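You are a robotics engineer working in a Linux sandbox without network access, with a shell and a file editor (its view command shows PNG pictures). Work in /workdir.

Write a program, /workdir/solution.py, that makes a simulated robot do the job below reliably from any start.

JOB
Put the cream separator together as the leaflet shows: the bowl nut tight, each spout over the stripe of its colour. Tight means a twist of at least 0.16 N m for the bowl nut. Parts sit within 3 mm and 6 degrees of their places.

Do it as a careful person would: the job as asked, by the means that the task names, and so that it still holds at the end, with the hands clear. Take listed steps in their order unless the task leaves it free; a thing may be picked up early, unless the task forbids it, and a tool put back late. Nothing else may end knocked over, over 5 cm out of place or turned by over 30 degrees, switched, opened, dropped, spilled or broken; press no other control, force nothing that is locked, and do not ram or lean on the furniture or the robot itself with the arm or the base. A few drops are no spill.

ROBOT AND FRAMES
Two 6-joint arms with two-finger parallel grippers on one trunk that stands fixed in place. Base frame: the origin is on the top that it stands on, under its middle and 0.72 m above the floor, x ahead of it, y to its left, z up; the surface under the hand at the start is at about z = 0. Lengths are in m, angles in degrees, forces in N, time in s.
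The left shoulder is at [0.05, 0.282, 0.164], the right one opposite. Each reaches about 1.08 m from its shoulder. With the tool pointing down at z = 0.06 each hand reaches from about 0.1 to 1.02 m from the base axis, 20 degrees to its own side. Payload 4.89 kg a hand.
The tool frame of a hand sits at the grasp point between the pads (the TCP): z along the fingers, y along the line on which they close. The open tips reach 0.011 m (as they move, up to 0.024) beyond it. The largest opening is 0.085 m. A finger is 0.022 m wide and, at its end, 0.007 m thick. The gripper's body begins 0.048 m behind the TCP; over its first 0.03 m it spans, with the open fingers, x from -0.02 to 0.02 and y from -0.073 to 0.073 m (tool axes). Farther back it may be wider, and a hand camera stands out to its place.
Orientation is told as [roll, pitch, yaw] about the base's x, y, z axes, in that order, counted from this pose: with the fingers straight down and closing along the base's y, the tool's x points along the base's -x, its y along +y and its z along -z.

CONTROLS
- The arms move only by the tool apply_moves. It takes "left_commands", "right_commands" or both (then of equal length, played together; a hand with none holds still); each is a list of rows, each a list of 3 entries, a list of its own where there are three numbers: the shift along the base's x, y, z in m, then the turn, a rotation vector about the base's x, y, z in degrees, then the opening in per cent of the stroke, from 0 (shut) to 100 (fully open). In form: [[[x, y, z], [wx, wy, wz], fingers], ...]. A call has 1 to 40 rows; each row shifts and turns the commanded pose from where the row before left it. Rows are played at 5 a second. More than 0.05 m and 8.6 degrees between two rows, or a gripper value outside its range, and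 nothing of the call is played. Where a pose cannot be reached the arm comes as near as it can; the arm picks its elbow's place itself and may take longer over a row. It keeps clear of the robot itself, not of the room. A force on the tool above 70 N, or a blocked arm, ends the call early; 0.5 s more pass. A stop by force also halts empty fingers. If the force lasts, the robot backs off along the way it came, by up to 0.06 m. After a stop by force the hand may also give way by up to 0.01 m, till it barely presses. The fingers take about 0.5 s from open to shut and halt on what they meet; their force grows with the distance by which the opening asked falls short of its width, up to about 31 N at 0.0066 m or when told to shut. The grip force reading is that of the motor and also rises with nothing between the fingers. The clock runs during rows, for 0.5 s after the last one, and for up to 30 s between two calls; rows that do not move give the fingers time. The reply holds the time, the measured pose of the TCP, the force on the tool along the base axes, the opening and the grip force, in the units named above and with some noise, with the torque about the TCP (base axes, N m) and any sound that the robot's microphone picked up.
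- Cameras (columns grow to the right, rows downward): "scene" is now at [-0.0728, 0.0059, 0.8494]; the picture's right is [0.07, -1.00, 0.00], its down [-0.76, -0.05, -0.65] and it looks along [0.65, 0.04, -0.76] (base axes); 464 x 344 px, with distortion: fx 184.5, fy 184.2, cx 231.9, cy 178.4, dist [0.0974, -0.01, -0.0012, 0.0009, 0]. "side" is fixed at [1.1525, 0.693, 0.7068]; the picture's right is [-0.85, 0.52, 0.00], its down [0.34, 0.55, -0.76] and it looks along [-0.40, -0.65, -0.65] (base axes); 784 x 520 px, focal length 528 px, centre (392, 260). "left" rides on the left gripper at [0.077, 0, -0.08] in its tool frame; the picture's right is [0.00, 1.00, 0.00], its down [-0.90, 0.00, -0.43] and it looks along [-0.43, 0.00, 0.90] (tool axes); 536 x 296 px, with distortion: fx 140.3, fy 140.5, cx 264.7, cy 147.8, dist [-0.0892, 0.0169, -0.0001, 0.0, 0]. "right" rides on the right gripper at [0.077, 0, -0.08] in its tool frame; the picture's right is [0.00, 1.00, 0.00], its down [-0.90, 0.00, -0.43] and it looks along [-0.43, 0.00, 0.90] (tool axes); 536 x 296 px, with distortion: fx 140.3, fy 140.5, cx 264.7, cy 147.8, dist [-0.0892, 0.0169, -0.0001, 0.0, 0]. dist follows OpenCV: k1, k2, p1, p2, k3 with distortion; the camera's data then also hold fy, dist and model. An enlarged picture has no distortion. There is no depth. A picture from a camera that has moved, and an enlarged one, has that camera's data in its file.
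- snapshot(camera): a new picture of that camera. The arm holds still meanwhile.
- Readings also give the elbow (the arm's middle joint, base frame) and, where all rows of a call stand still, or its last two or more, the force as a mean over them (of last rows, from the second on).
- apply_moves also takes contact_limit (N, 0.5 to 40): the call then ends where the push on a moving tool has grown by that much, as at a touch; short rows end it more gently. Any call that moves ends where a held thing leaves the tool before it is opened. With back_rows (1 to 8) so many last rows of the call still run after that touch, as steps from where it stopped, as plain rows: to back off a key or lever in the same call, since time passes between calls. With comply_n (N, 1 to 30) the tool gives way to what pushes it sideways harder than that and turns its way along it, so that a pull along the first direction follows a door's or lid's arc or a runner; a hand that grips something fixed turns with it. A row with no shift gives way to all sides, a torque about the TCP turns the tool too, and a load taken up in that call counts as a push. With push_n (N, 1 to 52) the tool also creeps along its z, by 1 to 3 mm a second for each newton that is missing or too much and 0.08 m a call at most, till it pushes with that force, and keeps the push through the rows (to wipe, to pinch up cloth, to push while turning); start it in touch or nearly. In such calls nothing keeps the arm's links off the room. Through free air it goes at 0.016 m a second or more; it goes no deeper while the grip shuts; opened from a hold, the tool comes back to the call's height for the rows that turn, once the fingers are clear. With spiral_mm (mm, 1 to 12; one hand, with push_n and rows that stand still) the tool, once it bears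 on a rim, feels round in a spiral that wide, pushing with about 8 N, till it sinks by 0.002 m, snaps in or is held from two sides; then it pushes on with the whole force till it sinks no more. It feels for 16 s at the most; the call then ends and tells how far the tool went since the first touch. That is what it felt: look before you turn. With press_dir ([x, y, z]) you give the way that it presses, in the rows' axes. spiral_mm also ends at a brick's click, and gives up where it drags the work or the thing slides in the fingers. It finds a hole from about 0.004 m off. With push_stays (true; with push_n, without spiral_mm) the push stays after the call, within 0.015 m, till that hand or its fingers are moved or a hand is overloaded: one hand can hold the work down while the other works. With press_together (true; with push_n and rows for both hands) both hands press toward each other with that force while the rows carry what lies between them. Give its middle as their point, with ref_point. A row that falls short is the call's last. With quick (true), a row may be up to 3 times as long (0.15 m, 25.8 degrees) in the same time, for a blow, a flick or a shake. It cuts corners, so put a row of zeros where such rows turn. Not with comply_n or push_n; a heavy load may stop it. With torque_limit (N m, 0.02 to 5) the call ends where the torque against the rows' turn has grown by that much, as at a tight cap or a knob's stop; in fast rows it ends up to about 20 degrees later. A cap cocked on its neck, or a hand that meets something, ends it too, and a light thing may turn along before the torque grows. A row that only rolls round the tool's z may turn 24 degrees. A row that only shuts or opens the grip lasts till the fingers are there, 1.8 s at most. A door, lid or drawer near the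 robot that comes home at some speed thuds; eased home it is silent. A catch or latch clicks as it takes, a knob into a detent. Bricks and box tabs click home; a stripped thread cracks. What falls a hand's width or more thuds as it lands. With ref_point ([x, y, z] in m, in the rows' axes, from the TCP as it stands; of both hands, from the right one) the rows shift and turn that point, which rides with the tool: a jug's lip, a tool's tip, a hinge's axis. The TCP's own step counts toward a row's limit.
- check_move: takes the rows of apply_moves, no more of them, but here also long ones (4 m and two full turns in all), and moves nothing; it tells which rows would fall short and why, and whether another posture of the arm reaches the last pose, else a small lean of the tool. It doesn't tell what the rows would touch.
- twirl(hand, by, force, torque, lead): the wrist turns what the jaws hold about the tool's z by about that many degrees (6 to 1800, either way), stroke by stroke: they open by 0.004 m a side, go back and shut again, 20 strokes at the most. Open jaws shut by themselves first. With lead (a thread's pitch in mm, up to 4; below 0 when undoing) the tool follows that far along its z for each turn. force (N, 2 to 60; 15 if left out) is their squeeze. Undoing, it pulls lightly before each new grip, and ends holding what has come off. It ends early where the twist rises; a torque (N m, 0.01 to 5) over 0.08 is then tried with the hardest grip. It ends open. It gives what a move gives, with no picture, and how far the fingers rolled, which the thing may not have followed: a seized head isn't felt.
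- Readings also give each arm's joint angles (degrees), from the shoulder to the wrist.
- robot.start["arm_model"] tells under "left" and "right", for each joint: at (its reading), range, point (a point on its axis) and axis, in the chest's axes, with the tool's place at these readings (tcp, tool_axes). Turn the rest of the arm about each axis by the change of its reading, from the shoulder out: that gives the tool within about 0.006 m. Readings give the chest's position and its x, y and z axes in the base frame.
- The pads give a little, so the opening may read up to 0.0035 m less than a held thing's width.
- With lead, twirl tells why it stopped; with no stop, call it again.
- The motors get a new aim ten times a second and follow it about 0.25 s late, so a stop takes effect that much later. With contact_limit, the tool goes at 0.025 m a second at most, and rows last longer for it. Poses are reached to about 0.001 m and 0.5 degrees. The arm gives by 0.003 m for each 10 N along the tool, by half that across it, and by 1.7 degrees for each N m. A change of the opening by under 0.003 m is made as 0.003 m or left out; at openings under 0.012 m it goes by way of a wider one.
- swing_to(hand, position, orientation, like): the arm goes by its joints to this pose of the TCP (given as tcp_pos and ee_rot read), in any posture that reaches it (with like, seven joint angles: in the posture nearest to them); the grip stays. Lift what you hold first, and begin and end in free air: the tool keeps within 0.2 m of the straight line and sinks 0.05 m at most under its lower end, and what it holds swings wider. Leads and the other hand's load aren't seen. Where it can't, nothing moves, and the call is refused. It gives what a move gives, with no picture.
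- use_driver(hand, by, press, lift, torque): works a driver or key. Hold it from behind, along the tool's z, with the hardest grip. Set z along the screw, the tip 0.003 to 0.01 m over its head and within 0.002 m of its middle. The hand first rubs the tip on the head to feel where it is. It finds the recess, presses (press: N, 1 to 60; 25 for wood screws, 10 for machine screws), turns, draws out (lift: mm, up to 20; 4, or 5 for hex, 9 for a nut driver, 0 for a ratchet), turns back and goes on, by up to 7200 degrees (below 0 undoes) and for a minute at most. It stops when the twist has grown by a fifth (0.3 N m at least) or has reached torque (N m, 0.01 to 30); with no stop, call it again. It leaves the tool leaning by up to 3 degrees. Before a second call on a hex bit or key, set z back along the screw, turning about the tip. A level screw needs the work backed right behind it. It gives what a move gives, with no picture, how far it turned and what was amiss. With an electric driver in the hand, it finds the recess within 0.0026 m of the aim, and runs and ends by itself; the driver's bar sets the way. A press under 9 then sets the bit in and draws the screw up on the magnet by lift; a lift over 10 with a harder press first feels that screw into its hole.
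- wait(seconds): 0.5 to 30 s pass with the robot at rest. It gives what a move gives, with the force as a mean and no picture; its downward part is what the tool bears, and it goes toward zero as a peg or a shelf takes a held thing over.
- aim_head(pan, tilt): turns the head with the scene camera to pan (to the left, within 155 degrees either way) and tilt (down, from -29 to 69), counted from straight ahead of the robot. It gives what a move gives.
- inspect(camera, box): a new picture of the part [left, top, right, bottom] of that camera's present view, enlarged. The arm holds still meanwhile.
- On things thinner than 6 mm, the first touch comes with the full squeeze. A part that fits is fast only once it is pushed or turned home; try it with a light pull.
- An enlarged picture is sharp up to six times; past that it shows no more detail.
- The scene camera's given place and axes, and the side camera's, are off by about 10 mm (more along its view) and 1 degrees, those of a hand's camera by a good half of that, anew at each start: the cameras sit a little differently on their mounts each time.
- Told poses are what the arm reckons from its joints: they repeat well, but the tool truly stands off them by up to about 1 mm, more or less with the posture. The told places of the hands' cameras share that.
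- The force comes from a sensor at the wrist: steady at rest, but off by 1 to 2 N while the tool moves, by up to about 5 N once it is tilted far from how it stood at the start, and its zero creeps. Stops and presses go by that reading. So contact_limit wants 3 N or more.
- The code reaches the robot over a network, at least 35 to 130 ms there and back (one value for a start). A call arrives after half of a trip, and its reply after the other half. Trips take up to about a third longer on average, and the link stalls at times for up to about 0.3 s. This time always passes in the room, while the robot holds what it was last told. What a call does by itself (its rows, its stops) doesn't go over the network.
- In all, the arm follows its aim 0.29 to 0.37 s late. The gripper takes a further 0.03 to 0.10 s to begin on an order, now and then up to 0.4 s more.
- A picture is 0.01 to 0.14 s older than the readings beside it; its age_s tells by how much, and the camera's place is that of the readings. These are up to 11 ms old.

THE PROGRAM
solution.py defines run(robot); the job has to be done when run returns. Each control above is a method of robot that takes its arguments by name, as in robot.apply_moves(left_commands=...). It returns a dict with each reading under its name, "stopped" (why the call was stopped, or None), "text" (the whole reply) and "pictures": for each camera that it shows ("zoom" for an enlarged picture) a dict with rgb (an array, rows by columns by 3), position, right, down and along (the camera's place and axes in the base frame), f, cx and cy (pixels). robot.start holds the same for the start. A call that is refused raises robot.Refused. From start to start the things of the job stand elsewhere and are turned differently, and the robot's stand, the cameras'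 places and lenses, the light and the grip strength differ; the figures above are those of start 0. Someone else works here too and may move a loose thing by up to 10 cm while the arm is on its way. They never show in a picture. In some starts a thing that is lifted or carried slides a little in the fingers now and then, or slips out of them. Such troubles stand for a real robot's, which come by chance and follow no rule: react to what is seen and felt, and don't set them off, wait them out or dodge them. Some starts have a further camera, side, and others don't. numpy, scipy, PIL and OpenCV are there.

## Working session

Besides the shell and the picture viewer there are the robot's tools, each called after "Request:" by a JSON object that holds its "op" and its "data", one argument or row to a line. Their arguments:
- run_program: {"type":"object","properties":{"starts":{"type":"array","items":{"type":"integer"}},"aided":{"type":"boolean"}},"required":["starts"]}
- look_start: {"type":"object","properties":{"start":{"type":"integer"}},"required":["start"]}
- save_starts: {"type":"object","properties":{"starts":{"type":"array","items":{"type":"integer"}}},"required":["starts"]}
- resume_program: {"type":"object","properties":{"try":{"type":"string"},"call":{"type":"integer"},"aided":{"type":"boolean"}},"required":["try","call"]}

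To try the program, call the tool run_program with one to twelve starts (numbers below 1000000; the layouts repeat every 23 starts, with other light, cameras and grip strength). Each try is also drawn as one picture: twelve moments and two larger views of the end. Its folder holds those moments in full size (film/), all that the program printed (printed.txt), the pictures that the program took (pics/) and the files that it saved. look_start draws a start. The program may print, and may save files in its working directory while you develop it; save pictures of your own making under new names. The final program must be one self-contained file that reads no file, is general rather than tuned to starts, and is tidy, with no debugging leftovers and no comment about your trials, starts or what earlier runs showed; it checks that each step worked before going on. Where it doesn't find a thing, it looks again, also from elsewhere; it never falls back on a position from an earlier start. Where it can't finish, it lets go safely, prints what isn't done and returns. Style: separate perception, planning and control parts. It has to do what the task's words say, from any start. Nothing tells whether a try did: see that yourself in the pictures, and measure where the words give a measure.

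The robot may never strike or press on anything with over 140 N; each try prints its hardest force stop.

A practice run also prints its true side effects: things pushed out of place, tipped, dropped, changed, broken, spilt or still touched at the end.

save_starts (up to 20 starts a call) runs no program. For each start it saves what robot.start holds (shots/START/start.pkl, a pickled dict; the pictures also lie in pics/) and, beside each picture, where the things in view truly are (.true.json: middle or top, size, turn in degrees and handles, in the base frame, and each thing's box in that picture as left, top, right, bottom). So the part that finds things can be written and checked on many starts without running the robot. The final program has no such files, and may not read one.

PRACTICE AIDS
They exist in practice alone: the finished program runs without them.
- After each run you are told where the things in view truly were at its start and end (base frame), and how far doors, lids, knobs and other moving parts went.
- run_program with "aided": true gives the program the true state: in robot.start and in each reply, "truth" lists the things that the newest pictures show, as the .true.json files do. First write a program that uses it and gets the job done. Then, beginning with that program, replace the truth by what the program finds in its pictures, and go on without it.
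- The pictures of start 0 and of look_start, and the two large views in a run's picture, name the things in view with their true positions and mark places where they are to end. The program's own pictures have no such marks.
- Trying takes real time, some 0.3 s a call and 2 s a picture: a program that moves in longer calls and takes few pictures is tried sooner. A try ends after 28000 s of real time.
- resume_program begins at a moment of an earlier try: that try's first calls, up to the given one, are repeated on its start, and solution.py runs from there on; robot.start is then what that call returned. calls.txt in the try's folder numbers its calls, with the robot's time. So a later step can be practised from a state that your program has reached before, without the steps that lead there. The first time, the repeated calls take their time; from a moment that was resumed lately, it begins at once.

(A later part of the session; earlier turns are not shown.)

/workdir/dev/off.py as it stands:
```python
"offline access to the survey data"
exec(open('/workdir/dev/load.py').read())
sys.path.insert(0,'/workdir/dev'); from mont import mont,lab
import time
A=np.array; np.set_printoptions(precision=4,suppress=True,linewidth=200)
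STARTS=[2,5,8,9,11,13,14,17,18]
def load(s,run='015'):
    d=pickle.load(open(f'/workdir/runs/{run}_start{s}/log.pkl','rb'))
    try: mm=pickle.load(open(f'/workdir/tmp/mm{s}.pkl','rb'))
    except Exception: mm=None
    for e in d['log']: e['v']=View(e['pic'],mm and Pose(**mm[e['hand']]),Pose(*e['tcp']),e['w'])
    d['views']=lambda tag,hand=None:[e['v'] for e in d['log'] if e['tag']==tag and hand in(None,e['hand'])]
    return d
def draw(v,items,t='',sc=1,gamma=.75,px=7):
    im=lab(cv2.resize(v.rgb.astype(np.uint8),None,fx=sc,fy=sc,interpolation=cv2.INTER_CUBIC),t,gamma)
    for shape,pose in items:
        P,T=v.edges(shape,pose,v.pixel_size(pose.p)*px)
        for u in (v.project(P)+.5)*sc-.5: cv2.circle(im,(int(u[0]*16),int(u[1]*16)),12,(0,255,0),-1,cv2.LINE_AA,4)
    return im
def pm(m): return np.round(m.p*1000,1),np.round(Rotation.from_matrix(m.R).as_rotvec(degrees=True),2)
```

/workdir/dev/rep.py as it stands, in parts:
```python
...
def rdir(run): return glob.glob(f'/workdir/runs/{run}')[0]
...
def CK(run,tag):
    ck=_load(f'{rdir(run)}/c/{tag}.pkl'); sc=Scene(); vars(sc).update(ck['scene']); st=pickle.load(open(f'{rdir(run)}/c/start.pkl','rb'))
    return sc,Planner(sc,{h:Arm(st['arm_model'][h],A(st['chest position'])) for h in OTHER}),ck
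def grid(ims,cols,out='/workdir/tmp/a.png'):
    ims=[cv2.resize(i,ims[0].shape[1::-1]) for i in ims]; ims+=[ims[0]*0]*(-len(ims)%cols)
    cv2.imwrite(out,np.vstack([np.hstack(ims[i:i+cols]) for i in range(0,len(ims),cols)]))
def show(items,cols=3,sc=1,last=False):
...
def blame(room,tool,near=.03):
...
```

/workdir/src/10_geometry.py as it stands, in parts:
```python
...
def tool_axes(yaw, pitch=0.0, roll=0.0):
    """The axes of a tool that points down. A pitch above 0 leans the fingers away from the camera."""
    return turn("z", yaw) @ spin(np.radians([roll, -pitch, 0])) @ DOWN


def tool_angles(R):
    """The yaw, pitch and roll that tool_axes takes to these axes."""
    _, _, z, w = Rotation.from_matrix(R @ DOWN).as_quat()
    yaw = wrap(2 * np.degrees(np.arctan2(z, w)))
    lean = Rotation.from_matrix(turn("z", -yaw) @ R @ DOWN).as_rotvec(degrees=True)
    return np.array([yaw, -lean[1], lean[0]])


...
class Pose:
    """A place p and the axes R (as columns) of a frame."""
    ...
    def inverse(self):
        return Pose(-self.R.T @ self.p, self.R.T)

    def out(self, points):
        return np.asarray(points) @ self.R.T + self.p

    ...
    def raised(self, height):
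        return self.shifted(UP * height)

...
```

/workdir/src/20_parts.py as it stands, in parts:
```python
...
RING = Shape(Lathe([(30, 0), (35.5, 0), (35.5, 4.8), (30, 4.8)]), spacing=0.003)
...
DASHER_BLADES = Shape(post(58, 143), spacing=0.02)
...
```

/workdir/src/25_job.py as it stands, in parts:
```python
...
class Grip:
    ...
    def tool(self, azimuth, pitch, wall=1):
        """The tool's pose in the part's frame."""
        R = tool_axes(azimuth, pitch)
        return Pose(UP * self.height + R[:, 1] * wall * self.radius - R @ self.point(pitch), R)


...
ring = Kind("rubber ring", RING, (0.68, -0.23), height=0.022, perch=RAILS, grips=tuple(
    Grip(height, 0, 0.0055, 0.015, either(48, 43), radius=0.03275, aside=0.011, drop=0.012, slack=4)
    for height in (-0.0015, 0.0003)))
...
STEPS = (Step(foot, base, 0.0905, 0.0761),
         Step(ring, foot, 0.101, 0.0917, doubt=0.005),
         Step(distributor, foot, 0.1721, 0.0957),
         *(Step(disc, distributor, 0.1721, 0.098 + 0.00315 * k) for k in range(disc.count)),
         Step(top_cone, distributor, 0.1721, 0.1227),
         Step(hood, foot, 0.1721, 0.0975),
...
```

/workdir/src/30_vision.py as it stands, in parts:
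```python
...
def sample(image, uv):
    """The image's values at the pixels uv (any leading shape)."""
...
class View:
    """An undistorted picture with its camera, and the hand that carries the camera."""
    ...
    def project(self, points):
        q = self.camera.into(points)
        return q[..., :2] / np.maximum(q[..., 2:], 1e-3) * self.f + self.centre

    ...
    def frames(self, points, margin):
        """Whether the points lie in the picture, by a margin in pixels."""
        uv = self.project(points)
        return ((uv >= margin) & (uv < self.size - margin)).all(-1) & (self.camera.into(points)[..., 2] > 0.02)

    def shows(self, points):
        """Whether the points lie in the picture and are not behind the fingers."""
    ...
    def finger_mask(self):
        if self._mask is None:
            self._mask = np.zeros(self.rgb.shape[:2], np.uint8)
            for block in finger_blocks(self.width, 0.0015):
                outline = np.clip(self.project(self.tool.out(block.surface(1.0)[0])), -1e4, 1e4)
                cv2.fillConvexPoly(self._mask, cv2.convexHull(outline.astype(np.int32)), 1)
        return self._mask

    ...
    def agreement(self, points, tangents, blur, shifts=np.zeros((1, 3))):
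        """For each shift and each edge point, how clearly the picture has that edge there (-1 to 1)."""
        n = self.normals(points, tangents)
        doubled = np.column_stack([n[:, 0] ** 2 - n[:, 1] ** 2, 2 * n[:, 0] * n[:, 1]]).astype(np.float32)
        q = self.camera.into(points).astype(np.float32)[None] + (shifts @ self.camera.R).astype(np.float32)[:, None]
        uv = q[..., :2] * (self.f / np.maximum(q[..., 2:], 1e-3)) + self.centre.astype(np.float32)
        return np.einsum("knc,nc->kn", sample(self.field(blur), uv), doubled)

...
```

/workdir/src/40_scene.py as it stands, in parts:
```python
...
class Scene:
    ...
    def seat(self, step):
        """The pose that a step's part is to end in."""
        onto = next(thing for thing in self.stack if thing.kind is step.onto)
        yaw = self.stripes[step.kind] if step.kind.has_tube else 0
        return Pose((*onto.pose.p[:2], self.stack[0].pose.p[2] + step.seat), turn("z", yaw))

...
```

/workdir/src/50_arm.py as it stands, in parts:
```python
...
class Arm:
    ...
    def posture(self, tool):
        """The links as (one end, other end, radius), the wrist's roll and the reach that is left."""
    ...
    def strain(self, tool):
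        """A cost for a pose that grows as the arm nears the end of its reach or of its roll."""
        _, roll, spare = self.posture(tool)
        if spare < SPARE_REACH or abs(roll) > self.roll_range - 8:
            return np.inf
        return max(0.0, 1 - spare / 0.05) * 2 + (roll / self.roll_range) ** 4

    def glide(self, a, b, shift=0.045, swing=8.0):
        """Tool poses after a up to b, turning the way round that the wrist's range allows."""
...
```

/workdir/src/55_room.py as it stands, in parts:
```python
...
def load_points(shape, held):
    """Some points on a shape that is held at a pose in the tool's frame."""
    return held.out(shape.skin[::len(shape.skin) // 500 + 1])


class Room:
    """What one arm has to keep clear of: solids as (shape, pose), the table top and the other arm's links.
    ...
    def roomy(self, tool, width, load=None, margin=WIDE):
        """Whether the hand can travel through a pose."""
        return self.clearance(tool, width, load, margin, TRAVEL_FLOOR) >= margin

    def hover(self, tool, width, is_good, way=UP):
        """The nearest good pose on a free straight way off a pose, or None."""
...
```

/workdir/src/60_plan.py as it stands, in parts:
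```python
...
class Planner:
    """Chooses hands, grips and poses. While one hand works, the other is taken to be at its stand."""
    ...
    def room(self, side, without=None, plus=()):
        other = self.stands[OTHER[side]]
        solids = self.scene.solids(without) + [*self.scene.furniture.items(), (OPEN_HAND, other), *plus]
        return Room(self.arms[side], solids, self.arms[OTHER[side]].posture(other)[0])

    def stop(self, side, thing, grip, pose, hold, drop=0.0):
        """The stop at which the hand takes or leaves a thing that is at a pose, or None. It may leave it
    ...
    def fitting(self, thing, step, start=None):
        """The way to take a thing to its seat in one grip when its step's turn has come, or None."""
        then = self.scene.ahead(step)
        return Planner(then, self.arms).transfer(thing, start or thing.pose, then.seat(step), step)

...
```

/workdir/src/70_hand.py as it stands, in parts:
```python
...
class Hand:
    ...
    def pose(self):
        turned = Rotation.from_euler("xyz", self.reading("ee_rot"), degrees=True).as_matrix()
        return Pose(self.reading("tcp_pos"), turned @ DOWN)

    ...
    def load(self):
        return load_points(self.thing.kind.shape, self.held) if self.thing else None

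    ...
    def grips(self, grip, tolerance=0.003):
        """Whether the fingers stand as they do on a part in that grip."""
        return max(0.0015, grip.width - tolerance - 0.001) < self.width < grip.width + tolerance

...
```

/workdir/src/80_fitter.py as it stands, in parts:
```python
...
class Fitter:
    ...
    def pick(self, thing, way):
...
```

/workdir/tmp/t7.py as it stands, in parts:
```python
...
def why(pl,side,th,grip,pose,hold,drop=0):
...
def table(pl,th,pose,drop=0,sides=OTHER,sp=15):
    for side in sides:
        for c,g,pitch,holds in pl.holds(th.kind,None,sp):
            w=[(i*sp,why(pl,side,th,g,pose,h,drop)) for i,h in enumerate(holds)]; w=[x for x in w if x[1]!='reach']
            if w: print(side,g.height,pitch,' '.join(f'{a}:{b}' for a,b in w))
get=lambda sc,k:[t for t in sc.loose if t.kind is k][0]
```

```bash
cd /workdir && python3 - <<'E'
exec(open('/workdir/tmp/t7.py').read())
for s in (30,34):
    sc,pl,ck=CK(f'020_start{s}',1); th=get(sc,ring); st=STEPS[1]; seat=sc.seat(st)
    old=Room.route
    def rt(self,a,b,w,l=None):
        r=old(self,a,b,w,l); print('  route',np.round(a.p,3),np.round(tool_angles(a.R)),np.round(b.p,3),np.round(tool_angles(b.R)),bool(r)); return r
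    Room.route=rt; t=time.time(); w=pl.fitting(th,st); print(s,w and (w.side,tool_angles(w.pick.tool.R)),time.time()-t); Room.route=old
    g=ring.grips[1]; h=g.tool(75,-48,-1); sp=pl.stop('right',th,g,th.pose,h); room=pl.room('right',th); load=load_points(RING,h.inverse())
    b=Pose(seat.raised(.1).p,tool_axes(105,-48))
    for z in (0,.04,.09,.15,.23):
        a=sp.hover.raised(z); print(' z',round(a.p[2],3),room.roomy(a,g.width,load),[why0[1] for why0 in [blame(room,x,.002) for x in room.arm.glide(a,Pose((*b.p[:2],a.p[2]),b.R))] if why0[1]][:3],min(room.arm.posture(x)[2] for x in room.arm.glide(a,Pose((*b.p[:2],a.p[2]),b.R))))
E
```

```text
30 None 7.10437273979187
 z 0.142 True [['7:FOOT:-1']] 0.08928099187564609
 z 0.182 True [] 0.07892894925843896
 z 0.232 True [] 0.06319883635724988
 z 0.292 True [] 0.04048415209499556
 z 0.372 True [] 0.004273574551535986
34 None 4.180015325546265Traceback (most recent call last):
  File "<stdin>", line 11, in <module>
AttributeError: 'NoneType' object has no attribute 'hover'
```

```bash
cd /workdir && python3 - <<'E'
exec(open('/workdir/tmp/t7.py').read())
for s in (30,34,27):
    sc,pl,ck=CK(f'020_start{s}',1); th=get(sc,ring); st=STEPS[1]; seat=sc.seat(st); print('#',s)
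    for c,g,pitch,holds in pl.holds(ring,None,6):
        ok=[i*6 for i,h in enumerate(holds) if pl.arms['right'].strain(th.pose*h)<9 and pl.stop('right',th,g,th.pose,h)]
        ok2=[(i*6,sp.drop) for i,h in list(enumerate(holds))[::5] if pl.arms['right'].strain(seat*h)<9 for sp in [pl.stop('right',th,g,seat,h,g.drop)] if sp]
        print(g.height,pitch,'pick',ok,'place',[(a,round(d*1000)) for a,d in ok2], Counter(why(pl,'right',th,g,seat,h,.012) for h in holds[::5]).most_common(2) if not ok2 else '')
E
```

```text
# 30
-0.0015 48 pick [] place [(60, 8), (90, 8), (120, 8), (150, 8), (300, 8), (330, 8)] 
-0.0015 48 pick [] place [(30, 8), (60, 8), (90, 8), (120, 8), (270, 8), (300, 8)] 
-0.0015 -48 pick [] place [(90, 8), (120, 8), (240, 8), (270, 8), (300, 8)] 
-0.0015 -48 pick [] place [(120, 8), (150, 8), (240, 8), (270, 8), (300, 8), (330, 8)] 
-0.0015 43 pick [] place [] [('grip:FOOT:-1:need2', 7), ('reach', 3)]
-0.0015 43 pick [] place [] [('grip:FOOT:-1:need2', 6), ('reach', 4)]
-0.0015 -43 pick [] place [] [('reach', 6), ('grip:FOOT:-1:need2', 5)]
-0.0015 -43 pick [78] place [] [('grip:FOOT:-1:need2', 7), ('reach', 4)]
0.0003 48 pick [] place [] [('hover/floor', 6), ('reach', 4)]
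0.0003 48 pick [] place [] [('hover/floor', 6), ('reach', 4)]
0.0003 -48 pick [] place [] [('reach', 6), ('hover/floor', 5)]
0.0003 -48 pick [72] place [] [('hover/floor', 6), ('reach', 5)]
0.0003 43 pick [] place [] [('grip:FOOT:-1:need2', 7), ('reach', 3)]
0.0003 43 pick [] place [] [('grip:FOOT:-1:need2', 6), ('reach', 4)]
0.0003 -43 pick [] place [] [('reach', 6), ('grip:FOOT:-1:need2', 5)]
0.0003 -43 pick [72, 78] place [] [('grip:FOOT:-1:need2', 7), ('reach', 4)]
# 34
-0.0015 48 pick [] place [(60, 8), (90, 8), (120, 8), (150, 8), (270, 8), (300, 8), (330, 8)] 
-0.0015 48 pick [] place [(30, 8), (60, 8), (90, 8), (120, 8), (270, 8), (300, 8), (330, 8)] 
-0.0015 -48 pick [] place [(90, 8), (120, 8), (150, 8), (240, 8), (270, 8), (300, 8)] 
-0.0015 -48 pick [] place [(90, 8), (120, 8), (150, 8), (240, 8), (270, 8), (300, 8), (330, 8)] 
-0.0015 43 pick [] place [] [('grip:FOOT:-1:need2', 8), ('reach', 3)]
-0.0015 43 pick [] place [] [('grip:FOOT:-1:need2', 8), ('reach', 2)]
-0.0015 -43 pick [] place [] [('grip:FOOT:-1:need2', 7), ('reach', 4)]
-0.0015 -43 pick [] place [] [('grip:FOOT:-1:need2', 7), ('reach', 5)]
0.0003 48 pick [] place [] [('hover/floor', 7), ('reach', 3)]
0.0003 48 pick [] place [] [('hover/floor', 7), ('reach', 4)]
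0.0003 -48 pick [] place [] [('reach', 6), ('hover/floor', 6)]
0.0003 -48 pick [] place [] [('hover/floor', 7), ('reach', 5)]
0.0003 43 pick [] place [] [('grip:FOOT:-1:need2', 9), ('reach', 3)]
0.0003 43 pick [] place [] [('grip:FOOT:-1:need2', 8), ('reach', 2)]
0.0003 -43 pick [] place [] [('grip:FOOT:-1:need2', 7), ('reach', 4)]
0.0003 -43 pick [] place [] [('grip:FOOT:-1:need2', 7), ('reach', 5)]
# 27
-0.0015 48 pick [] place [(60, 8), (90, 8), (120, 8), (150, 8), (270, 8), (300, 8), (330, 8)] 
-0.0015 48 pick [] place [(30, 8), (60, 8), (90, 8), (120, 8), (270, 8), (300, 8)] 
-0.0015 -48 pick [] place [(90, 8), (120, 8), (240, 8), (270, 8), (300, 8)] 
-0.0015 -48 pick [] place [(90, 8), (120, 8), (150, 8), (240, 8), (270, 8), (300, 8), (330, 8)] 
-0.0015 43 pick [] place [] [('grip:FOOT:-1:need2', 9), ('reach', 3)]
-0.0015 43 pick [] place [] [('grip:FOOT:-1:need2', 9), ('reach', 2)]
-0.0015 -43 pick [] place [] [('grip:FOOT:-1:need2', 7), ('reach', 4)]
-0.0015 -43 pick [78] place [] [('grip:FOOT:-1:need2', 7), ('reach', 5)]
0.0003 48 pick [] place [] [('hover/floor', 7), ('reach', 3)]
0.0003 48 pick [] place [] [('hover/floor', 6), ('reach', 4)]
0.0003 -48 pick [] place [] [('reach', 6), ('hover/floor', 5)]
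0.0003 -48 pick [72] place [] [('hover/floor', 7), ('reach', 5)]
0.0003 43 pick [] place [] [('grip:FOOT:-1:need2', 9), ('reach', 3)]
0.0003 43 pick [] place [] [('grip:FOOT:-1:need2', 9), ('reach', 2)]
0.0003 -43 pick [] place [] [('grip:FOOT:-1:need2', 7), ('reach', 4)]
0.0003 -43 pick [78] place [] [('grip:FOOT:-1:need2', 7), ('reach', 5)]
```

```bash
cd /workdir && cat > tmp/t8.py <<'E'
exec(open('/workdir/tmp/t7.py').read())
for s in (30,34,27,33,40,26):
    sc,pl,ck=CK(f'020_start{s}',1); th=get(sc,ring); st=STEPS[1]; seat=sc.seat(st); B=sc.stack[0].pose.p
    sc.furniture[DASHER_BLADES]=Pose(B*[1,1,0]+[-.515,-.17,0]); print('#',s,np.round(B,2))
    g=ring.grips[0]
    for pitch in (-46,-48,-52,-56,46,52):
      o=[]
      for wall in (1,-1):
        az=list(range(54,126,3))+list(range(234,306,3))
        ok=[a for a in az for h in [g.tool(a,pitch,wall)] if pl.arms['right'].strain(th.pose*h)<9 and pl.stop('right',th,g,th.pose,h)]
        sp=pl.stop('right',th,g,seat,g.tool(105 if pitch<0 else 75,pitch,wall),g.drop)
        o.append(f'{ok} {sp and round(sp.drop*1000)}')
      print(pitch,*o)
E
python3 tmp/t8.py
```

```text
# 30 [ 0.72 -0.06  0.01]
-46 [] None [78] None
-48 [] 8 [] 8
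-52 [] 8 [] 8
-56 [] 8 [] 8
46 [] None [] None
52 [] 8 [] 8
# 34 [ 0.72 -0.11  0.01]
-46 [] None [] None
-48 [] 8 [] 8
-52 [] 8 [] 8
-56 [] 8 [] 8
46 [] None [] None
52 [] 8 [] 8
# 27 [ 0.72 -0.11  0.01]
-46 [] None [75] None
-48 [] 8 [75] 8
-52 [] 8 [] 8
-56 [] 8 [] 8
46 [] None [] None
52 [] 8 [] 8
# 33 [ 0.72 -0.11  0.01]
-46 [] None [75, 78] None
-48 [] 8 [] 8
-52 [] 8 [] 8
-56 [] 8 [] 8
46 [] None [] None
52 [] 8 [] 8
# 40 [ 0.72 -0.16  0.01]
-46 [] None [75] None
-48 [] 8 [75] 8
-52 [] 8 [] 8
-56 [] 8 [] 8
46 [] None [] None
52 [] 8 [] 8
# 26 [ 0.72 -0.06  0.01]
-46 [96] None [75, 78, 81] None
-48 [] 8 [78] 8
-52 [] 8 [] 8
-56 [] 8 [] 8
46 [] None [] None
52 [] 8 [] 8
```

```bash
cd /workdir
cat > tmp/t9.py <<'E'
exec(open('/workdir/tmp/t7.py').read())
def views_of(run):
    sc,pl,ck=CK(run,0); out=[]
    for n in range(3,19):
        pic,tool,w=pickle.load(open(f'{rdir(run)}/v/{n}.pkl','rb'))
        if abs(tool_angles(tool.R)[0])<3 and tool.p[2]>.29:
            side='left' if tool.p[1]>0 else 'right'; v=View(pic,ck['hands'][side][0],tool,w); v.n=n; out.append(v)
    return sc,pl,out
E
python3 - <<'E'
exec(open('/workdir/tmp/t9.py').read())
def ortho(vs,B,z=.01,res=.0012):
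    xs=np.arange(.33,-.3,-res); ys=np.arange(.56,-.56,-res); P=np.stack(np.broadcast_arrays(xs[:,None]+B[0],ys[None]+B[1],z),-1)
    acc=np.zeros(P.shape); W=np.zeros(P.shape[:2])+1e-9
    for v in vs:
        ok=v.frames(P,2); uv=v.project(P); c,r=np.clip(uv,0,v.size-1).astype(int).transpose(2,0,1); ok&=v.finger_mask[r,c]==0
        w=ok/np.linalg.norm(P-v.camera.p,axis=2)**30*1e-10; acc+=sample(v.rgb,uv)*w[...,None]; W+=w
    return (acc/W[...,None]).astype(np.uint8)
ims=[]
for s in (28,36):
    sc,pl,vs=views_of(f'020_start{s}'); B=sc.stack[0].pose.p; ims.append(lab(ortho(vs,B),str(s),.7))
grid(ims,1)
for s in (24,26,28,31,33,36,40):
    sc,pl,vs=views_of(f'020_start{s}'); B=sc.stack[0].pose.p; o=[]
    for ax,rng,al in ((0,np.arange(-.18,-.12,.0005),np.arange(-.1,.4,.003)),(0,np.arange(.2,.3,.0005),np.arange(-.3,.3,.003)),(1,np.arange(-.5,-.4,.0005),np.arange(-.1,.2,.003)),(1,np.arange(.4,.5,.0005),np.arange(-.1,.2,.003))):
        sc_=np.zeros(len(rng))
        for v in vs:
            P=np.zeros((len(al),3)); P[:,1-ax]=al; P[:,ax]=rng.mean(); P+=B; ok=v.shows(P)
            if ok.sum()>5: sc_+=v.agreement(P[ok],np.tile(np.eye(3)[1-ax],(ok.sum(),1)),.5,(rng-rng.mean())[:,None]*np.eye(3)[ax]).sum(1)
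        o.append(f'{rng[sc_.argmax()]*1000:.1f}({sc_.max():.0f})')
    print(s,o)
E
```

```text
24 ['-146.0(285)', '260.5(274)', '-412.5(41)', '446.0(120)']
26 ['-145.5(255)', '260.5(338)', '-428.5(77)', '445.0(56)']
28 ['-145.5(270)', '261.0(488)', '-429.0(75)', '444.5(45)']
31 ['-146.5(294)', '259.5(504)', '-428.5(87)', '445.0(79)']
33 ['-145.5(282)', '260.0(490)', '-428.5(88)', '445.5(50)']
36 ['-146.0(279)', '259.0(411)', '-429.5(87)', '430.0(13)']
40 ['-145.0(260)', '259.5(411)', '-428.5(106)', '446.0(77)']
```

View /workdir/tmp/a.png

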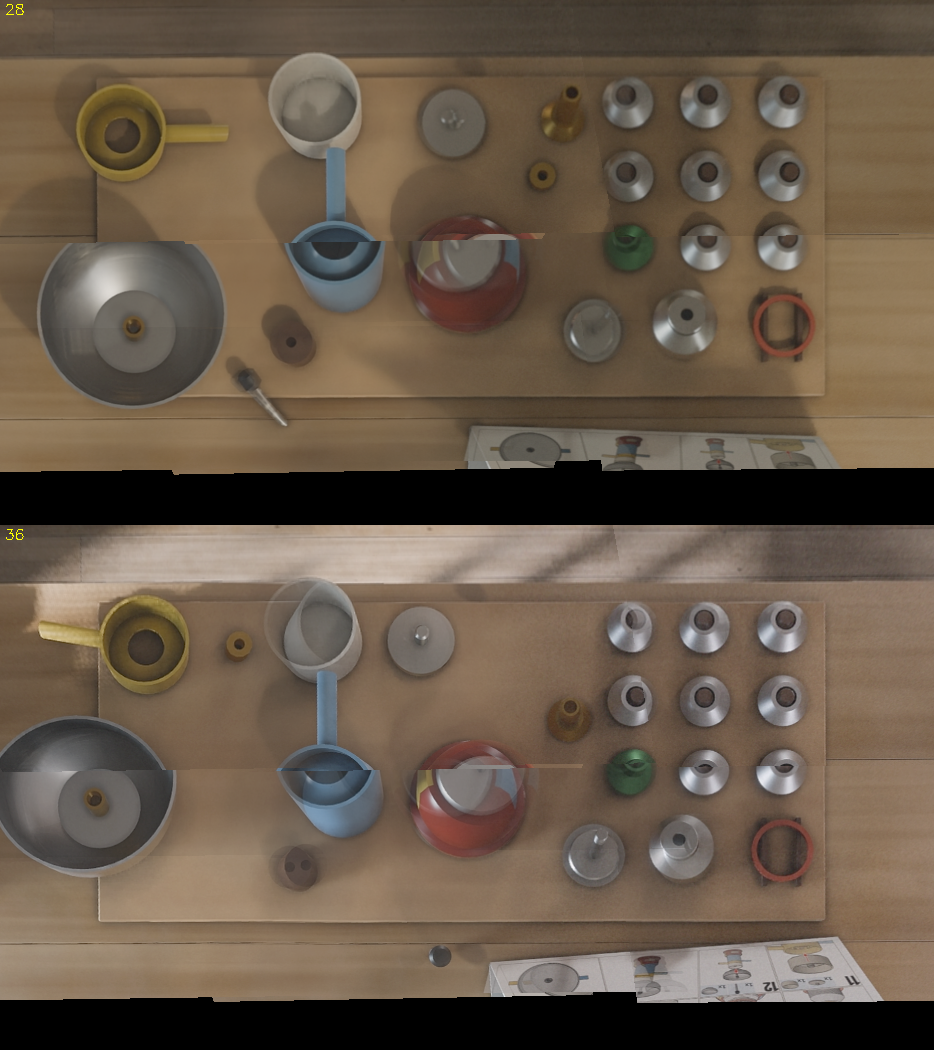

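```bash
cd /workdir && python3 dev/sum.py '020_start[234][014678]' 'spout|chamber|float|tank' | cut -c1-520; grep -B7 -A3 "slipped" runs/020_start27/dev.txt | cut -c1-190; grep -B1 "is not where" runs/020_start2[467]/dev.txt | cut -c1-50,51-190 | head -12
```

```text
## 020_start24
14 blue spout  152s r 60/-10>-30 RELAY ! the yellow spout is not  RELAY H.46(-0.5,0.8,-4.3)a0.5 H.51(0.2,-0.3,-0.1)a0.0 ^ RELAY H.59(-6.0,1.0,-16.6)a9.3 H.57(-3.2,-0.1,-10.6)a6.5 H.63(0.2,-0.0,-0.6)a0.2 H.43(-3.0,8.6,-5.3)a3.7 H.61(0.1,-0.1,-1.7)a1.2 S.50(0.6,0.6,-0.6) H.60(-0.2,-0.0,0.1)a0.0 S.49(-0.1,-0.1,-0.2) ^ =L157 .63(-0.9,0.2,-0.3)t0.5 yaw-89.7 T(-1.7,0.3,1.3)t0
15 yellow spou  69s r 43/30>-120 RELAY ! the stopper is not where H.37(-0.0,0.7,2.8)a1.2 H.49(-0.5,-0.8,-0.3)a1.4 S.49(-0.4,-0.2,0.2) H.54(-0.1,-0.7,-0.2)a0.2 S.50(-0.1,-0.2,-0.1) ^ =L170 .57(0.1,0.0,0.5)t0.2 yaw90.0
16 float chamb  33s l -45/30>-45 H.58(0.3,-0.5,-0.1)a1.1 H.76(-0.2,0.2,0.2)a0.3 S.68(0.3,-0.3,-0.4) ^ =L176 .73(0.2,0.0,0.4)t0.1
17 float        38s r 45/20>45 H.41(-0.7,-0.1,0.0)a0.2 H.57(0.1,0.4,-0.4)a0.3 S.59(1.4,1.0,0.0) ^ H.66(-0.2,-0.1,-4.1)a0.1 H.62(-0.2,0.1,-0.1)a0.1 S.56(-0.1,-0.0,0.1) ^ =L185 .69(1.5,-0.1,-0.3)t0.3
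18 milk tank    28s r 15/10>15 S.50(0.2,0.1,0.3) H.55(-0.1,0.7,-0.1)a0.3 H.54(0.6,0.2,-0.1)a0.0 ^ =L191 .59(-0.3,0.7,-0.1)t0.1 T(-0.0,0.6,0.6)t0
## 020_start26
14 blue spout   72s r 75/-10>-15 RELAY ^ ! the fingers met somethin H.58(-1.0,1.3,0.4)a0.1 H.61(-0.3,0.3,-0.1)a0.3 S.49(-0.8,0.0,-0.0) ^ =L150 .71(0.1,-0.3,-0.2)t0.4 yaw-90.0 T(1.0,-1.1,1.1)t0
15 yellow spou  40s l 59/-20>60 H.51(-0.6,-1.2,2.3)a2.4 H.55(0.6,-0.6,-1.9)a1.5 S.50(0.4,0.2,-1.4) H.57(0.7,-0.4,-0.7)a0.7 S.50(0.3,-0.1,-0.1) H.58(-0.2,-0.5,-0.5)a0.8 S.47(-0.2,0.3,-0.1) ^ =L161 .57(1.1,-2.0,-0.1)t1.4 yaw88.0 =L162 .60(0.3,-1.0,1.3)t0.9 yaw88.7
16 float chamb  28s l 75/-20>60 H.62(-0.6,-0.8,2.6)a1.7 H.63(0.1,-0.4,-0.1)a0.3 S.55(0.7,0.0,0.4) ^ =L169 .62(-0.2,-0.3,0.9)t0.3
17 float        29s l -45/20>-45 H.47(0.7,-0.4,-1.1)a0.2 H.70(-0.1,0.0,0.2)a0.1 S.70(0.4,-0.4,0.6) ^ =L175 .73(0.8,0.2,-0.2)t0.1
18 milk tank    30s l 0/10>0 S.58(-0.0,0.1,0.4) H.57(0.1,0.6,0.8)a0.3 H.57(0.1,-0.1,0.1)a0.1 ^ =L182 .65(0.4,0.2,-0.2)t0.1 T(0.2,-0.3,1.1)t0
## 020_start27
14 blue spout   44s r 120/-20>30 H.69(-2.0,0.7,1.0)a0.4 H.68(-0.1,-0.1,-0.1)a0.2 S.67(0.4,0.3,-1.0) ^ =L142 .76(0.7,-0.7,0.9)t0.2 yaw-89.3 T(1.9,-0.8,0.6)t0
15 yellow spou  36s l 59/-20>60 H.64(-1.3,-1.2,2.3)a2.3 H.66(1.2,-1.0,-1.6)a1.7 S.60(-0.1,-1.1,-1.4) H.68(0.8,-0.5,-1.3)a1.1 S.61(0.1,0.1,-0.5) H.67(-0.0,-0.3,-0.5)a0.5 S.60(-0.1,0.0,-0.1) =L153 .63(0.4,-0.4,1.3)t0.7 yaw90.5
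16 float chamb  26s l 75/-20>60 H.74(-0.4,-1.1,0.8)a2.0 H.74(-0.2,-0.1,0.2)a0.2 S.73(0.1,0.1,0.7) ^ =L160 .74(-0.8,0.4,1.5)t0.2
17 float        30s l -45/28>-45 H.53(0.2,-0.2,-2.7)a0.1 H.77(-0.5,-0.1,0.4)a0.4 S.68(0.2,0.0,1.2) ^ =L166 .85(-0.2,-0.1,-0.7)t0.4
18 milk tank    29s l -15/10>-15 S.64(-0.1,0.5,0.1) H.63(1.1,-0.0,-0.4)a0.6 H.63(-0.2,0.2,0.3)a0.0 ^ =L172 .78(0.5,0.1,0.1)t0.3 T(1.6,0.3,1.3)t0
## 020_start28
14 blue spout   63s r 75/-10>-15 RELAY ^ H.63(-0.2,-0.2,-1.1)a0.4 H.63(-0.2,0.2,-0.3)a0.3 S.55(0.4,0.1,0.8) ^ =L144 .68(-0.4,0.6,-1.5)t0.4 yaw-89.8 T(0.0,0.3,0.8)t0
15 yellow spou  64s l -104/-20>76 RELAY H.69(0.3,-1.5,1.5)a2.2 H.75(1.0,-0.6,-1.3)a1.5 S.67(-0.3,-0.1,-2.1) H.76(0.8,-0.3,-0.8)a0.9 S.66(0.1,-0.2,-1.0) ^ =L152 .76(-0.6,0.4,1.4)t0.3 yaw90.3
16 float chamb  53s l 75/-20>60 RELAY H.80(-0.2,-2.1,2.1)a2.3 H.82(0.0,0.2,0.2)a0.1 S.74(0.0,0.5,0.4) ^ =L159 .79(0.3,-0.3,0.8)t0.2
17 float        60s r 60/28>60 RELAY H.48(0.3,-0.2,-3.0)a0.5 H.71(-0.1,0.0,0.4)a0.2 S.68(0.2,0.2,0.9) ^ =L165 .76(0.1,-0.1,-0.4)t0.2
18 milk tank    61s l -15/10>-15 RELAY S.74(-0.0,-0.4,-0.0) H.52(0.2,0.7,-1.1)a0.3 H.57(-0.3,-0.5,0.2)a0.2 ^ =L171 .81(-0.3,-0.6,-0.4)t0.2 T(-0.6,0.7,1.2)t0
## 020_start30
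## 020_start31
14 blue spout   44s r 75/-10>-15 ^ H.72(1.4,1.1,-0.8)a0.1 H.71(0.0,-0.2,-0.3)a0.1 S.68(1.4,0.2,-0.3) ^ =L147 .75(0.2,1.2,-0.7)t0.2 yaw-89.5 T(-2.8,-0.2,1.2)t0
15 yellow spou 115s r -14/-19>-14 H.70(0.9,1.1,0.5)a0.8 H.72(0.3,0.0,-0.5)a0.2 S.63(-1.6,0.5,-2.2) H.72(0.5,-1.2,-1.0)a1.0 S.64(-0.1,-0.1,-0.7) ^ =L155 .72(-0.6,0.6,2.5)t0.4 yaw90.5 =L156 .72(-0.7,0.6,2.6)t0.3 yaw90.5 =L157 .73(-0.9,0.6,2.7)t0.1 yaw90.6 ! it does not sit right H.55(-1.8,2.0,-1.9)a1.8 H.65(0.7,-0.7,2.2)a1.1 S.72(0.3,0.5,-0.2) H.65(-0.2,-0.0,0.5)a0.3 S.68(-0.2,0.1,0.0) ^ =L164 .71(0.3,0.2,2.1)t0.6 yaw90.8 =L165 .64(0.9,-0.3,2.5)t1.1 yaw90.8 =L166 .62(1.3,-0.6,2.8)t1.1 yaw91.0 ! it does not sit right 
16 float chamb  36s l 75/-20>60 H.84(0.2,-1.8,1.5)a2.4 H.82(0.4,-0.0,0.0)a0.0 S.71(-0.1,-1.4,1.6) H.79(-0.1,0.2,0.2)a0.1 S.75(0.0,0.2,1.2) ^ =L180 .82(0.3,-0.5,-0.0)t0.2
17 float        32s l -45/20>-45 H.58(0.0,0.4,-1.4)a0.2 H.83(-0.0,-0.1,0.3)a0.3 S.75(0.3,-0.0,-0.5) ^ =L186 .88(0.6,0.1,-0.2)t0.1
18 milk tank    32s l -15/10>-15 S.71(-0.1,0.0,0.2) H.80(-0.3,0.2,-0.3)a0.1 H.78(-0.2,0.2,-0.2)a0.6 ^ =L193 .76(0.5,-0.6,0.1)t0.1 T(-0.2,0.4,0.8)t0
## 020_start34
## 020_start36
14 blue spout   41s l 30/-10>-60 H.76(0.1,1.6,0.8)a0.9 H.80(0.1,0.3,-0.1)a0.2 S.58(-0.6,0.5,-1.1) ^ =L139 .86(1.3,0.4,0.9)t0.1 yaw-89.9 T(0.1,-0.6,0.8)t0
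15 yellow spou  28s l -70/-10>-59 H.76(0.1,1.0,1.1)a0.6 H.76(-0.1,0.2,-0.2)a0.8 S.64(0.1,0.1,-0.7) ^ =L145 .78(-0.4,-0.1,1.6)t0.1 yaw91.0
16 float chamb  30s l 75/-20>60 H.82(0.7,-0.7,1.5)a1.8 H.82(-0.2,-0.0,-0.3)a0.1 S.79(-0.5,-0.7,1.6) ^ =L152 .80(0.6,-0.3,0.3)t0.2
17 float        30s l -45/20>-45 H.58(0.7,-0.2,-1.5)a0.2 H.83(-0.1,0.2,-0.3)a0.3 S.77(0.8,-0.1,-0.1) ^ =L158 .88(-0.7,-0.7,-0.2)t0.2
18 milk tank    33s l 75/10>60 S.69(-0.0,0.4,-0.1) H.65(0.7,0.4,-3.7)a0.4 H.66(-0.1,-0.1,0.3)a0.0 ^ =L164 .74(0.1,-0.0,0.3)t0.1 T(0.0,-0.3,0.8)t0
## 020_start37
## 020_start40
14 blue spout   42s r 60/-20>-30 H.72(-6.4,2.9,-2.0)a3.8 H.72(0.1,0.4,-1.1)a0.3 S.67(-0.1,-0.7,0.5) ^ =L145 .69(-0.4,-0.1,-1.2)t0.4 yaw-90.0 T(-0.6,0.5,1.2)t0
15 yellow spou  35s l 49/-20>59 H.68(-0.4,-1.6,0.9)a2.6 H.69(0.7,-0.9,-1.7)a2.0 S.67(0.6,0.4,-1.0) H.71(0.5,-1.3,-1.3)a2.0 S.69(0.2,-0.2,-0.3) H.70(0.2,-0.2,0.2)a0.1 S.68(0.3,0.1,-0.5) ^ =L155 .65(-0.6,-0.1,1.4)t0.8 yaw88.9
16 float chamb  56s r 30/-20>30 H.75(-0.4,-1.6,0.8)a1.3 H.79(0.1,-0.1,0.0)a0.1 S.69(-0.1,-0.0,-0.8) ^ =L162 .79(0.4,-0.2,2.2)t0.1 =L163 .78(0.5,-0.1,2.2)t0.2 =L164 .77(0.6,-0.0,2.1)t0.1 ! it does not sit right H.82(-1.8,-0.5,-0.5)a0.4 H.82(-0.4,-0.0,0.0)a0.1 S.67(-1.2,-0.8,0.8) ^ =L169 .79(-0.2,-0.0,1.0)t0.3
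17 float        30s l -45/28>-45 H.56(-0.4,-0.4,-4.9)a1.2 H.82(0.2,0.4,0.1)a0.4 S.76(0.9,0.6,0.5) ^ =L175 .87(0.3,-0.6,-0.2)t0.1
18 milk tank    34s r 30/10>30 S.67(-1.2,-0.8,0.2) H.66(0.6,0.2,-0.9)a0.4 H.67(-0.2,0.3,0.3)a0.0 ^ =L182 .75(0.4,0.6,0.1)t0.1 T(0.3,-0.1,0.9)t0
## 020_start41
 470  822.4   L173 confirm STOPPER s0.56 n226 d(3.8,-1.5,3.9) a1.3 tilt85.0 | true(-0.1,0.4,2.4) tilt 84
 471  822.4   L174 confirm HOLDER s0.80 n93 d(2.9,-1.1,-1.3) a0.0 tilt0.0
 472  827.5     l 21c (571.5,50.1,62.9) [-34.8  30.    0.1] w40.6 F[-0.3, 1.9, -0.3] Mz-0.1 
 473  827.5   L175 confirm STOPPER s0.68 n194 d(-0.8,0.2,0.5) a0.6 tilt84.4 | true(0.6,0.1,1.4) tilt 84
 474  829.9     l 8c (570.6,49.9,39.1) [-35.2  29.6  -0.2] w40.6 F[0.8, 1.9, -0.1] Mz-0.14 
 475  831.0     l 1 (570.6,49.9,39.2) [-35.3  29.3   0.3] w21.8 F[1.0, 1.8, 0.4] Mz-0.12 
 476  832.5     l 7 (570.5,50.5,118.0) [-35.3  29.4   0.3] w10.5 F[0.8, 1.2, 0.6] Mz-0.11 STOP stopped in row 5 (left hand): the held thing left the tool; the commanded pose is now the measu
 476  832.5 !!!! it slipped out of the fingers
 477  833.8     l 3 (570.4,50.6,150.3) [-35.3  29.3   0.3] w10.5 F[0.0, 1.6, 0.4] Mz-0.09 
 478  835.2     l 1 (570.4,50.6,150.2) [-35.3  29.3   0.3] w85.0 F[0.2, 1.4, 0.3] Mz-0.09 
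 479  836.9     l 5 (599.4,29.9,210.5) [-24.2   0.2  -0.1] w85.0 F[-0.5, 0.4, -0.3] Mz0.01 
runs/020_start24/dev.txt- 381  677.5 confirm yellow spout False [0.1s]
runs/020_start24/dev.txt: 381  677.5 !!!! the yellow spout is not where it was
--
runs/020_start24/dev.txt- 447  835.1 confirm stopper False [0.1s]
runs/020_start24/dev.txt: 447  835.1 !!!! the stopper is not where it was
--
runs/020_start26/dev.txt- 551  960.8 confirm stopper False [0.1s]
runs/020_start26/dev.txt: 551  960.8 !!!! the stopper is not where it was
--
runs/020_start27/dev.txt- 488  860.5 confirm stopper False [0.1s]
runs/020_start27/dev.txt: 488  860.5 !!!! the stopper is not where it was
--
```

```bash
cd /workdir && grep -B12 "met something" runs/020_start26/dev.txt | cut -c1-175; echo; grep -B5 -A12 "is not where" runs/020_start26/dev.txt | grep -v "   [lr] " | cut -c1-175;  echo; grep -B5 -A12 "is not where" runs/020_start24/dev.txt | grep -v "   [lr] " | cut -c1-175; grep -h "fitting blue" runs/020_start{26,28,31}/dev.txt | tail -5 | cut -c1-150
```

```text
 438  756.2 fitting stopper NONE [1.7s]
 438  756.2 fitting stopper right [-90. -39.   0.]>[-45.  45.   0.] from (690.2,-168.7,14.7) drop 0.000 c0.4,0.0 [1.2s]
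 438  756.2 relay stopper left [-38.   6.  15.]>[-89.   6.  15.] from (564.5,231.3,13.9) drop 0.000 c0.0,0.0 [8.3s]
 439  769.5     l 2 (712.8,-56.6,214.6) [-23.9  75.1  -0.1] w85.1 F[1.9, -4.2, -1.3] Mz0.31 
 440  770.9     l 1 (712.8,-56.6,214.7) [-24.   75.1  -0.1] w24.0 F[2.1, -4.2, -1.4] Mz0.3 
 441  774.2     l 13 (593.3,201.0,150.7) [-38.6   5.6  15. ] w24.0 F[1.3, -0.6, -0.7] Mz0.01 
 442  774.2   L138 confirm STOPPER s0.42 n207 d(1.0,-1.1,-6.6) a4.4 tilt80.0 | true(-0.5,0.3,3.5) tilt 83
 443  774.2   L139 confirm MILK_SPOUT s0.59 n50 d(1.6,0.1,2.1) a0.0 tilt0.0 yaw-1.3 | true(-0.7,0.3,-1.2) tilt 0 yaw 0.0
 443  774.2   L140 confirm HOLDER s0.44 n47 d(2.2,-0.3,-1.0) a0.0 tilt0.0
 444  779.5     l 21c (592.7,201.0,62.1) [-37.4   9.8  15.2] w24.0 F[0.9, -0.7, -1.2] Mz0.03 
 445  779.5   L141 confirm STOPPER s0.44 n188 d(3.1,-0.4,-4.8) a3.7 tilt76.6 | true(-2.6,1.0,5.9) tilt 83
 446  782.1     l 9c (594.8,201.3,39.2) [-37.9  13.8  14.6] w23.5 F[1.1, -1.1, 0.4] Mz0.03 STOP
 446  782.1 !!!! the fingers met something on their way

 549  955.1 ==== 19 fitting the stopper
 549  955.1 fitting stopper left [-57. -19. -30.]>[-45.  55.  -0.] from (570.8,231.7,2.4) drop 0.000 c1.1,0.0 [1.2s]
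 551  960.8   L183 confirm STOPPER s0.24 n193 d(-2.4,1.8,0.4) a0.9 tilt78.0 | true(-0.8,-0.5,6.5) tilt 83
 551  960.8 confirm stopper False [0.1s]
 551  960.8 !!!! the stopper is not where it was
 556  969.3 search L184 stopper True (564.3,232.0,15.0) tilt 88 | true(0.2,-1.1,1.9) tilt 83 [4.0s]
 556  969.3 fitting stopper NONE [1.4s]
 556  969.3 fitting stopper left [-180.  -39.    0.]>[-90.  45.  -0.] from (701.4,60.1,14.7) drop 0.000 c0.0,0.0 [1.0s]
 556  969.3 relay stopper left [143.  18.  -6.]>[ 1. 14. -6.] from (564.3,232.0,15.0) drop 0.000 c0.0,0.0 [4.7s]
 559  982.8   L185 confirm STOPPER s0.37 n215 d(-1.3,-0.7,0.3) a0.9 tilt88.0 | true(1.2,-0.9,1.3) tilt 83
 560  982.8   L186 confirm HOLDER s0.65 n124 d(-0.1,0.4,-1.2) a0.0 tilt0.0

 378  672.2   L133 confirm CREAM_SPOUT s0.79 n516 d(-0.7,-0.7,0.6) a0.0 tilt0.0 yaw-102.7
 381  677.5   L134 confirm CREAM_SPOUT s0.07 n512 d(-3.9,1.6,0.1) a0.0 tilt0.0 yaw-102.7
 381  677.5 confirm yellow spout False [0.1s]
 381  677.5 !!!! the yellow spout is not where it was
 381  677.5 fitting float chamber left [-45.  30.   0.]>[-45.  30.  -0.] from (958.2,-35.2,9.4) drop 0.000 c0.0,0.0 [0.6s]
 381  677.5 fitting float NONE [0.9s]
 381  677.5 fitting float right [45. 20. -0.]>[45. 20. -0.] from (740.5,-360.9,10.0) drop 0.000 c0.0,0.0 [0.8s]
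 381  677.5 relay float right [45. 20. -0.]>[45. 20. -0.] from (957.7,-188.9,8.4) drop 0.000 c0.0,0.0 [1.3s]
 386  690.0   L135 confirm FLOAT s0.57 n416 d(-0.4,-0.9,0.6) a0.0 tilt0.0
 387  690.0   L136 confirm CHAMBER s0.55 n190 d(-1.2,-2.3,2.2) a0.0 tilt0.0
 389  695.3   L137 confirm FLOAT s0.47 n383 d(-0.2,0.1,-0.0) a0.0 tilt0.0
--
 444  830.1   L158 confirm STOPPER s0.32 n219 d(0.3,-0.6,2.7) a2.3 tilt88.1 | true(-0.1,-2.3,-1.7) tilt 84
 445  830.1   L159 confirm HOLDER s0.76 n101 d(0.7,0.4,-0.7) a0.0 tilt0.0
 447  835.1   L160 confirm STOPPER s0.29 n214 d(-0.7,-0.5,-0.2) a0.8 tilt87.5 | true(0.5,-2.1,-1.9) tilt 84
 447  835.1 confirm stopper False [0.1s]
 447  835.1 !!!! the stopper is not where it was
 447  835.1 fitting float chamber left [-45.  30.   0.]>[-45.  30.  -0.] from (958.2,-35.2,9.4) drop 0.000 c0.0,0.0 [0.7s]
 447  835.1 fitting float right [45. 20. -0.]>[45. 20. -0.] from (740.5,-360.9,10.0) drop 0.000 c0.0,0.0 [0.9s]
 447  835.1 fitting milk tank right [15. 10.  0.]>[15. 10. -0.] from (701.2,205.5,8.9) drop 0.000 c0.0,0.0 [0.5s]
 453  846.5 search L161 yellow spout True (839.9,162.4,10.2) tilt 0 [5.0s]
 453  846.5 fitting yellow spout right [43. 30. -0.]>[-120.   30.   -0.] from (839.9,162.4,10.2) drop 0.000 c0.0,0.0 [0.5s]
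 456  860.0   L162 confirm CREAM_SPOUT s0.66 n600 d(-0.7,-0.6,-0.3) a0.0 tilt0.0 yaw-106.8
 446  782.1 fitting blue spout right [ 75. -10.   0.]>[-15. -10.   0.] from (725.7,90.4,8.9) drop 0.000 c0.0,0.6 [7.9s]
 372  649.9 fitting blue spout right [ 75. -10.   0.]>[-15. -10.   0.] from (726.1,89.5,8.3) drop 0.000 c0.0,0.6 [7.6s]
 481  763.5 fitting blue spout right [ 75. -10.  -0.]>[-15. -10.   0.] from (726.4,89.2,9.9) drop 0.000 c0.0,0.6 [5.8s]
```

```bash
cd /workdir && python3 - <<'E'
exec(open('/workdir/dev/rep.py').read())
show([('020_start26',138),('020_start26',141),('020_start26',185),('020_start24',158),('020_start24',160),('020_start27',175)],3,1)
E
```

```text
(no output)
```

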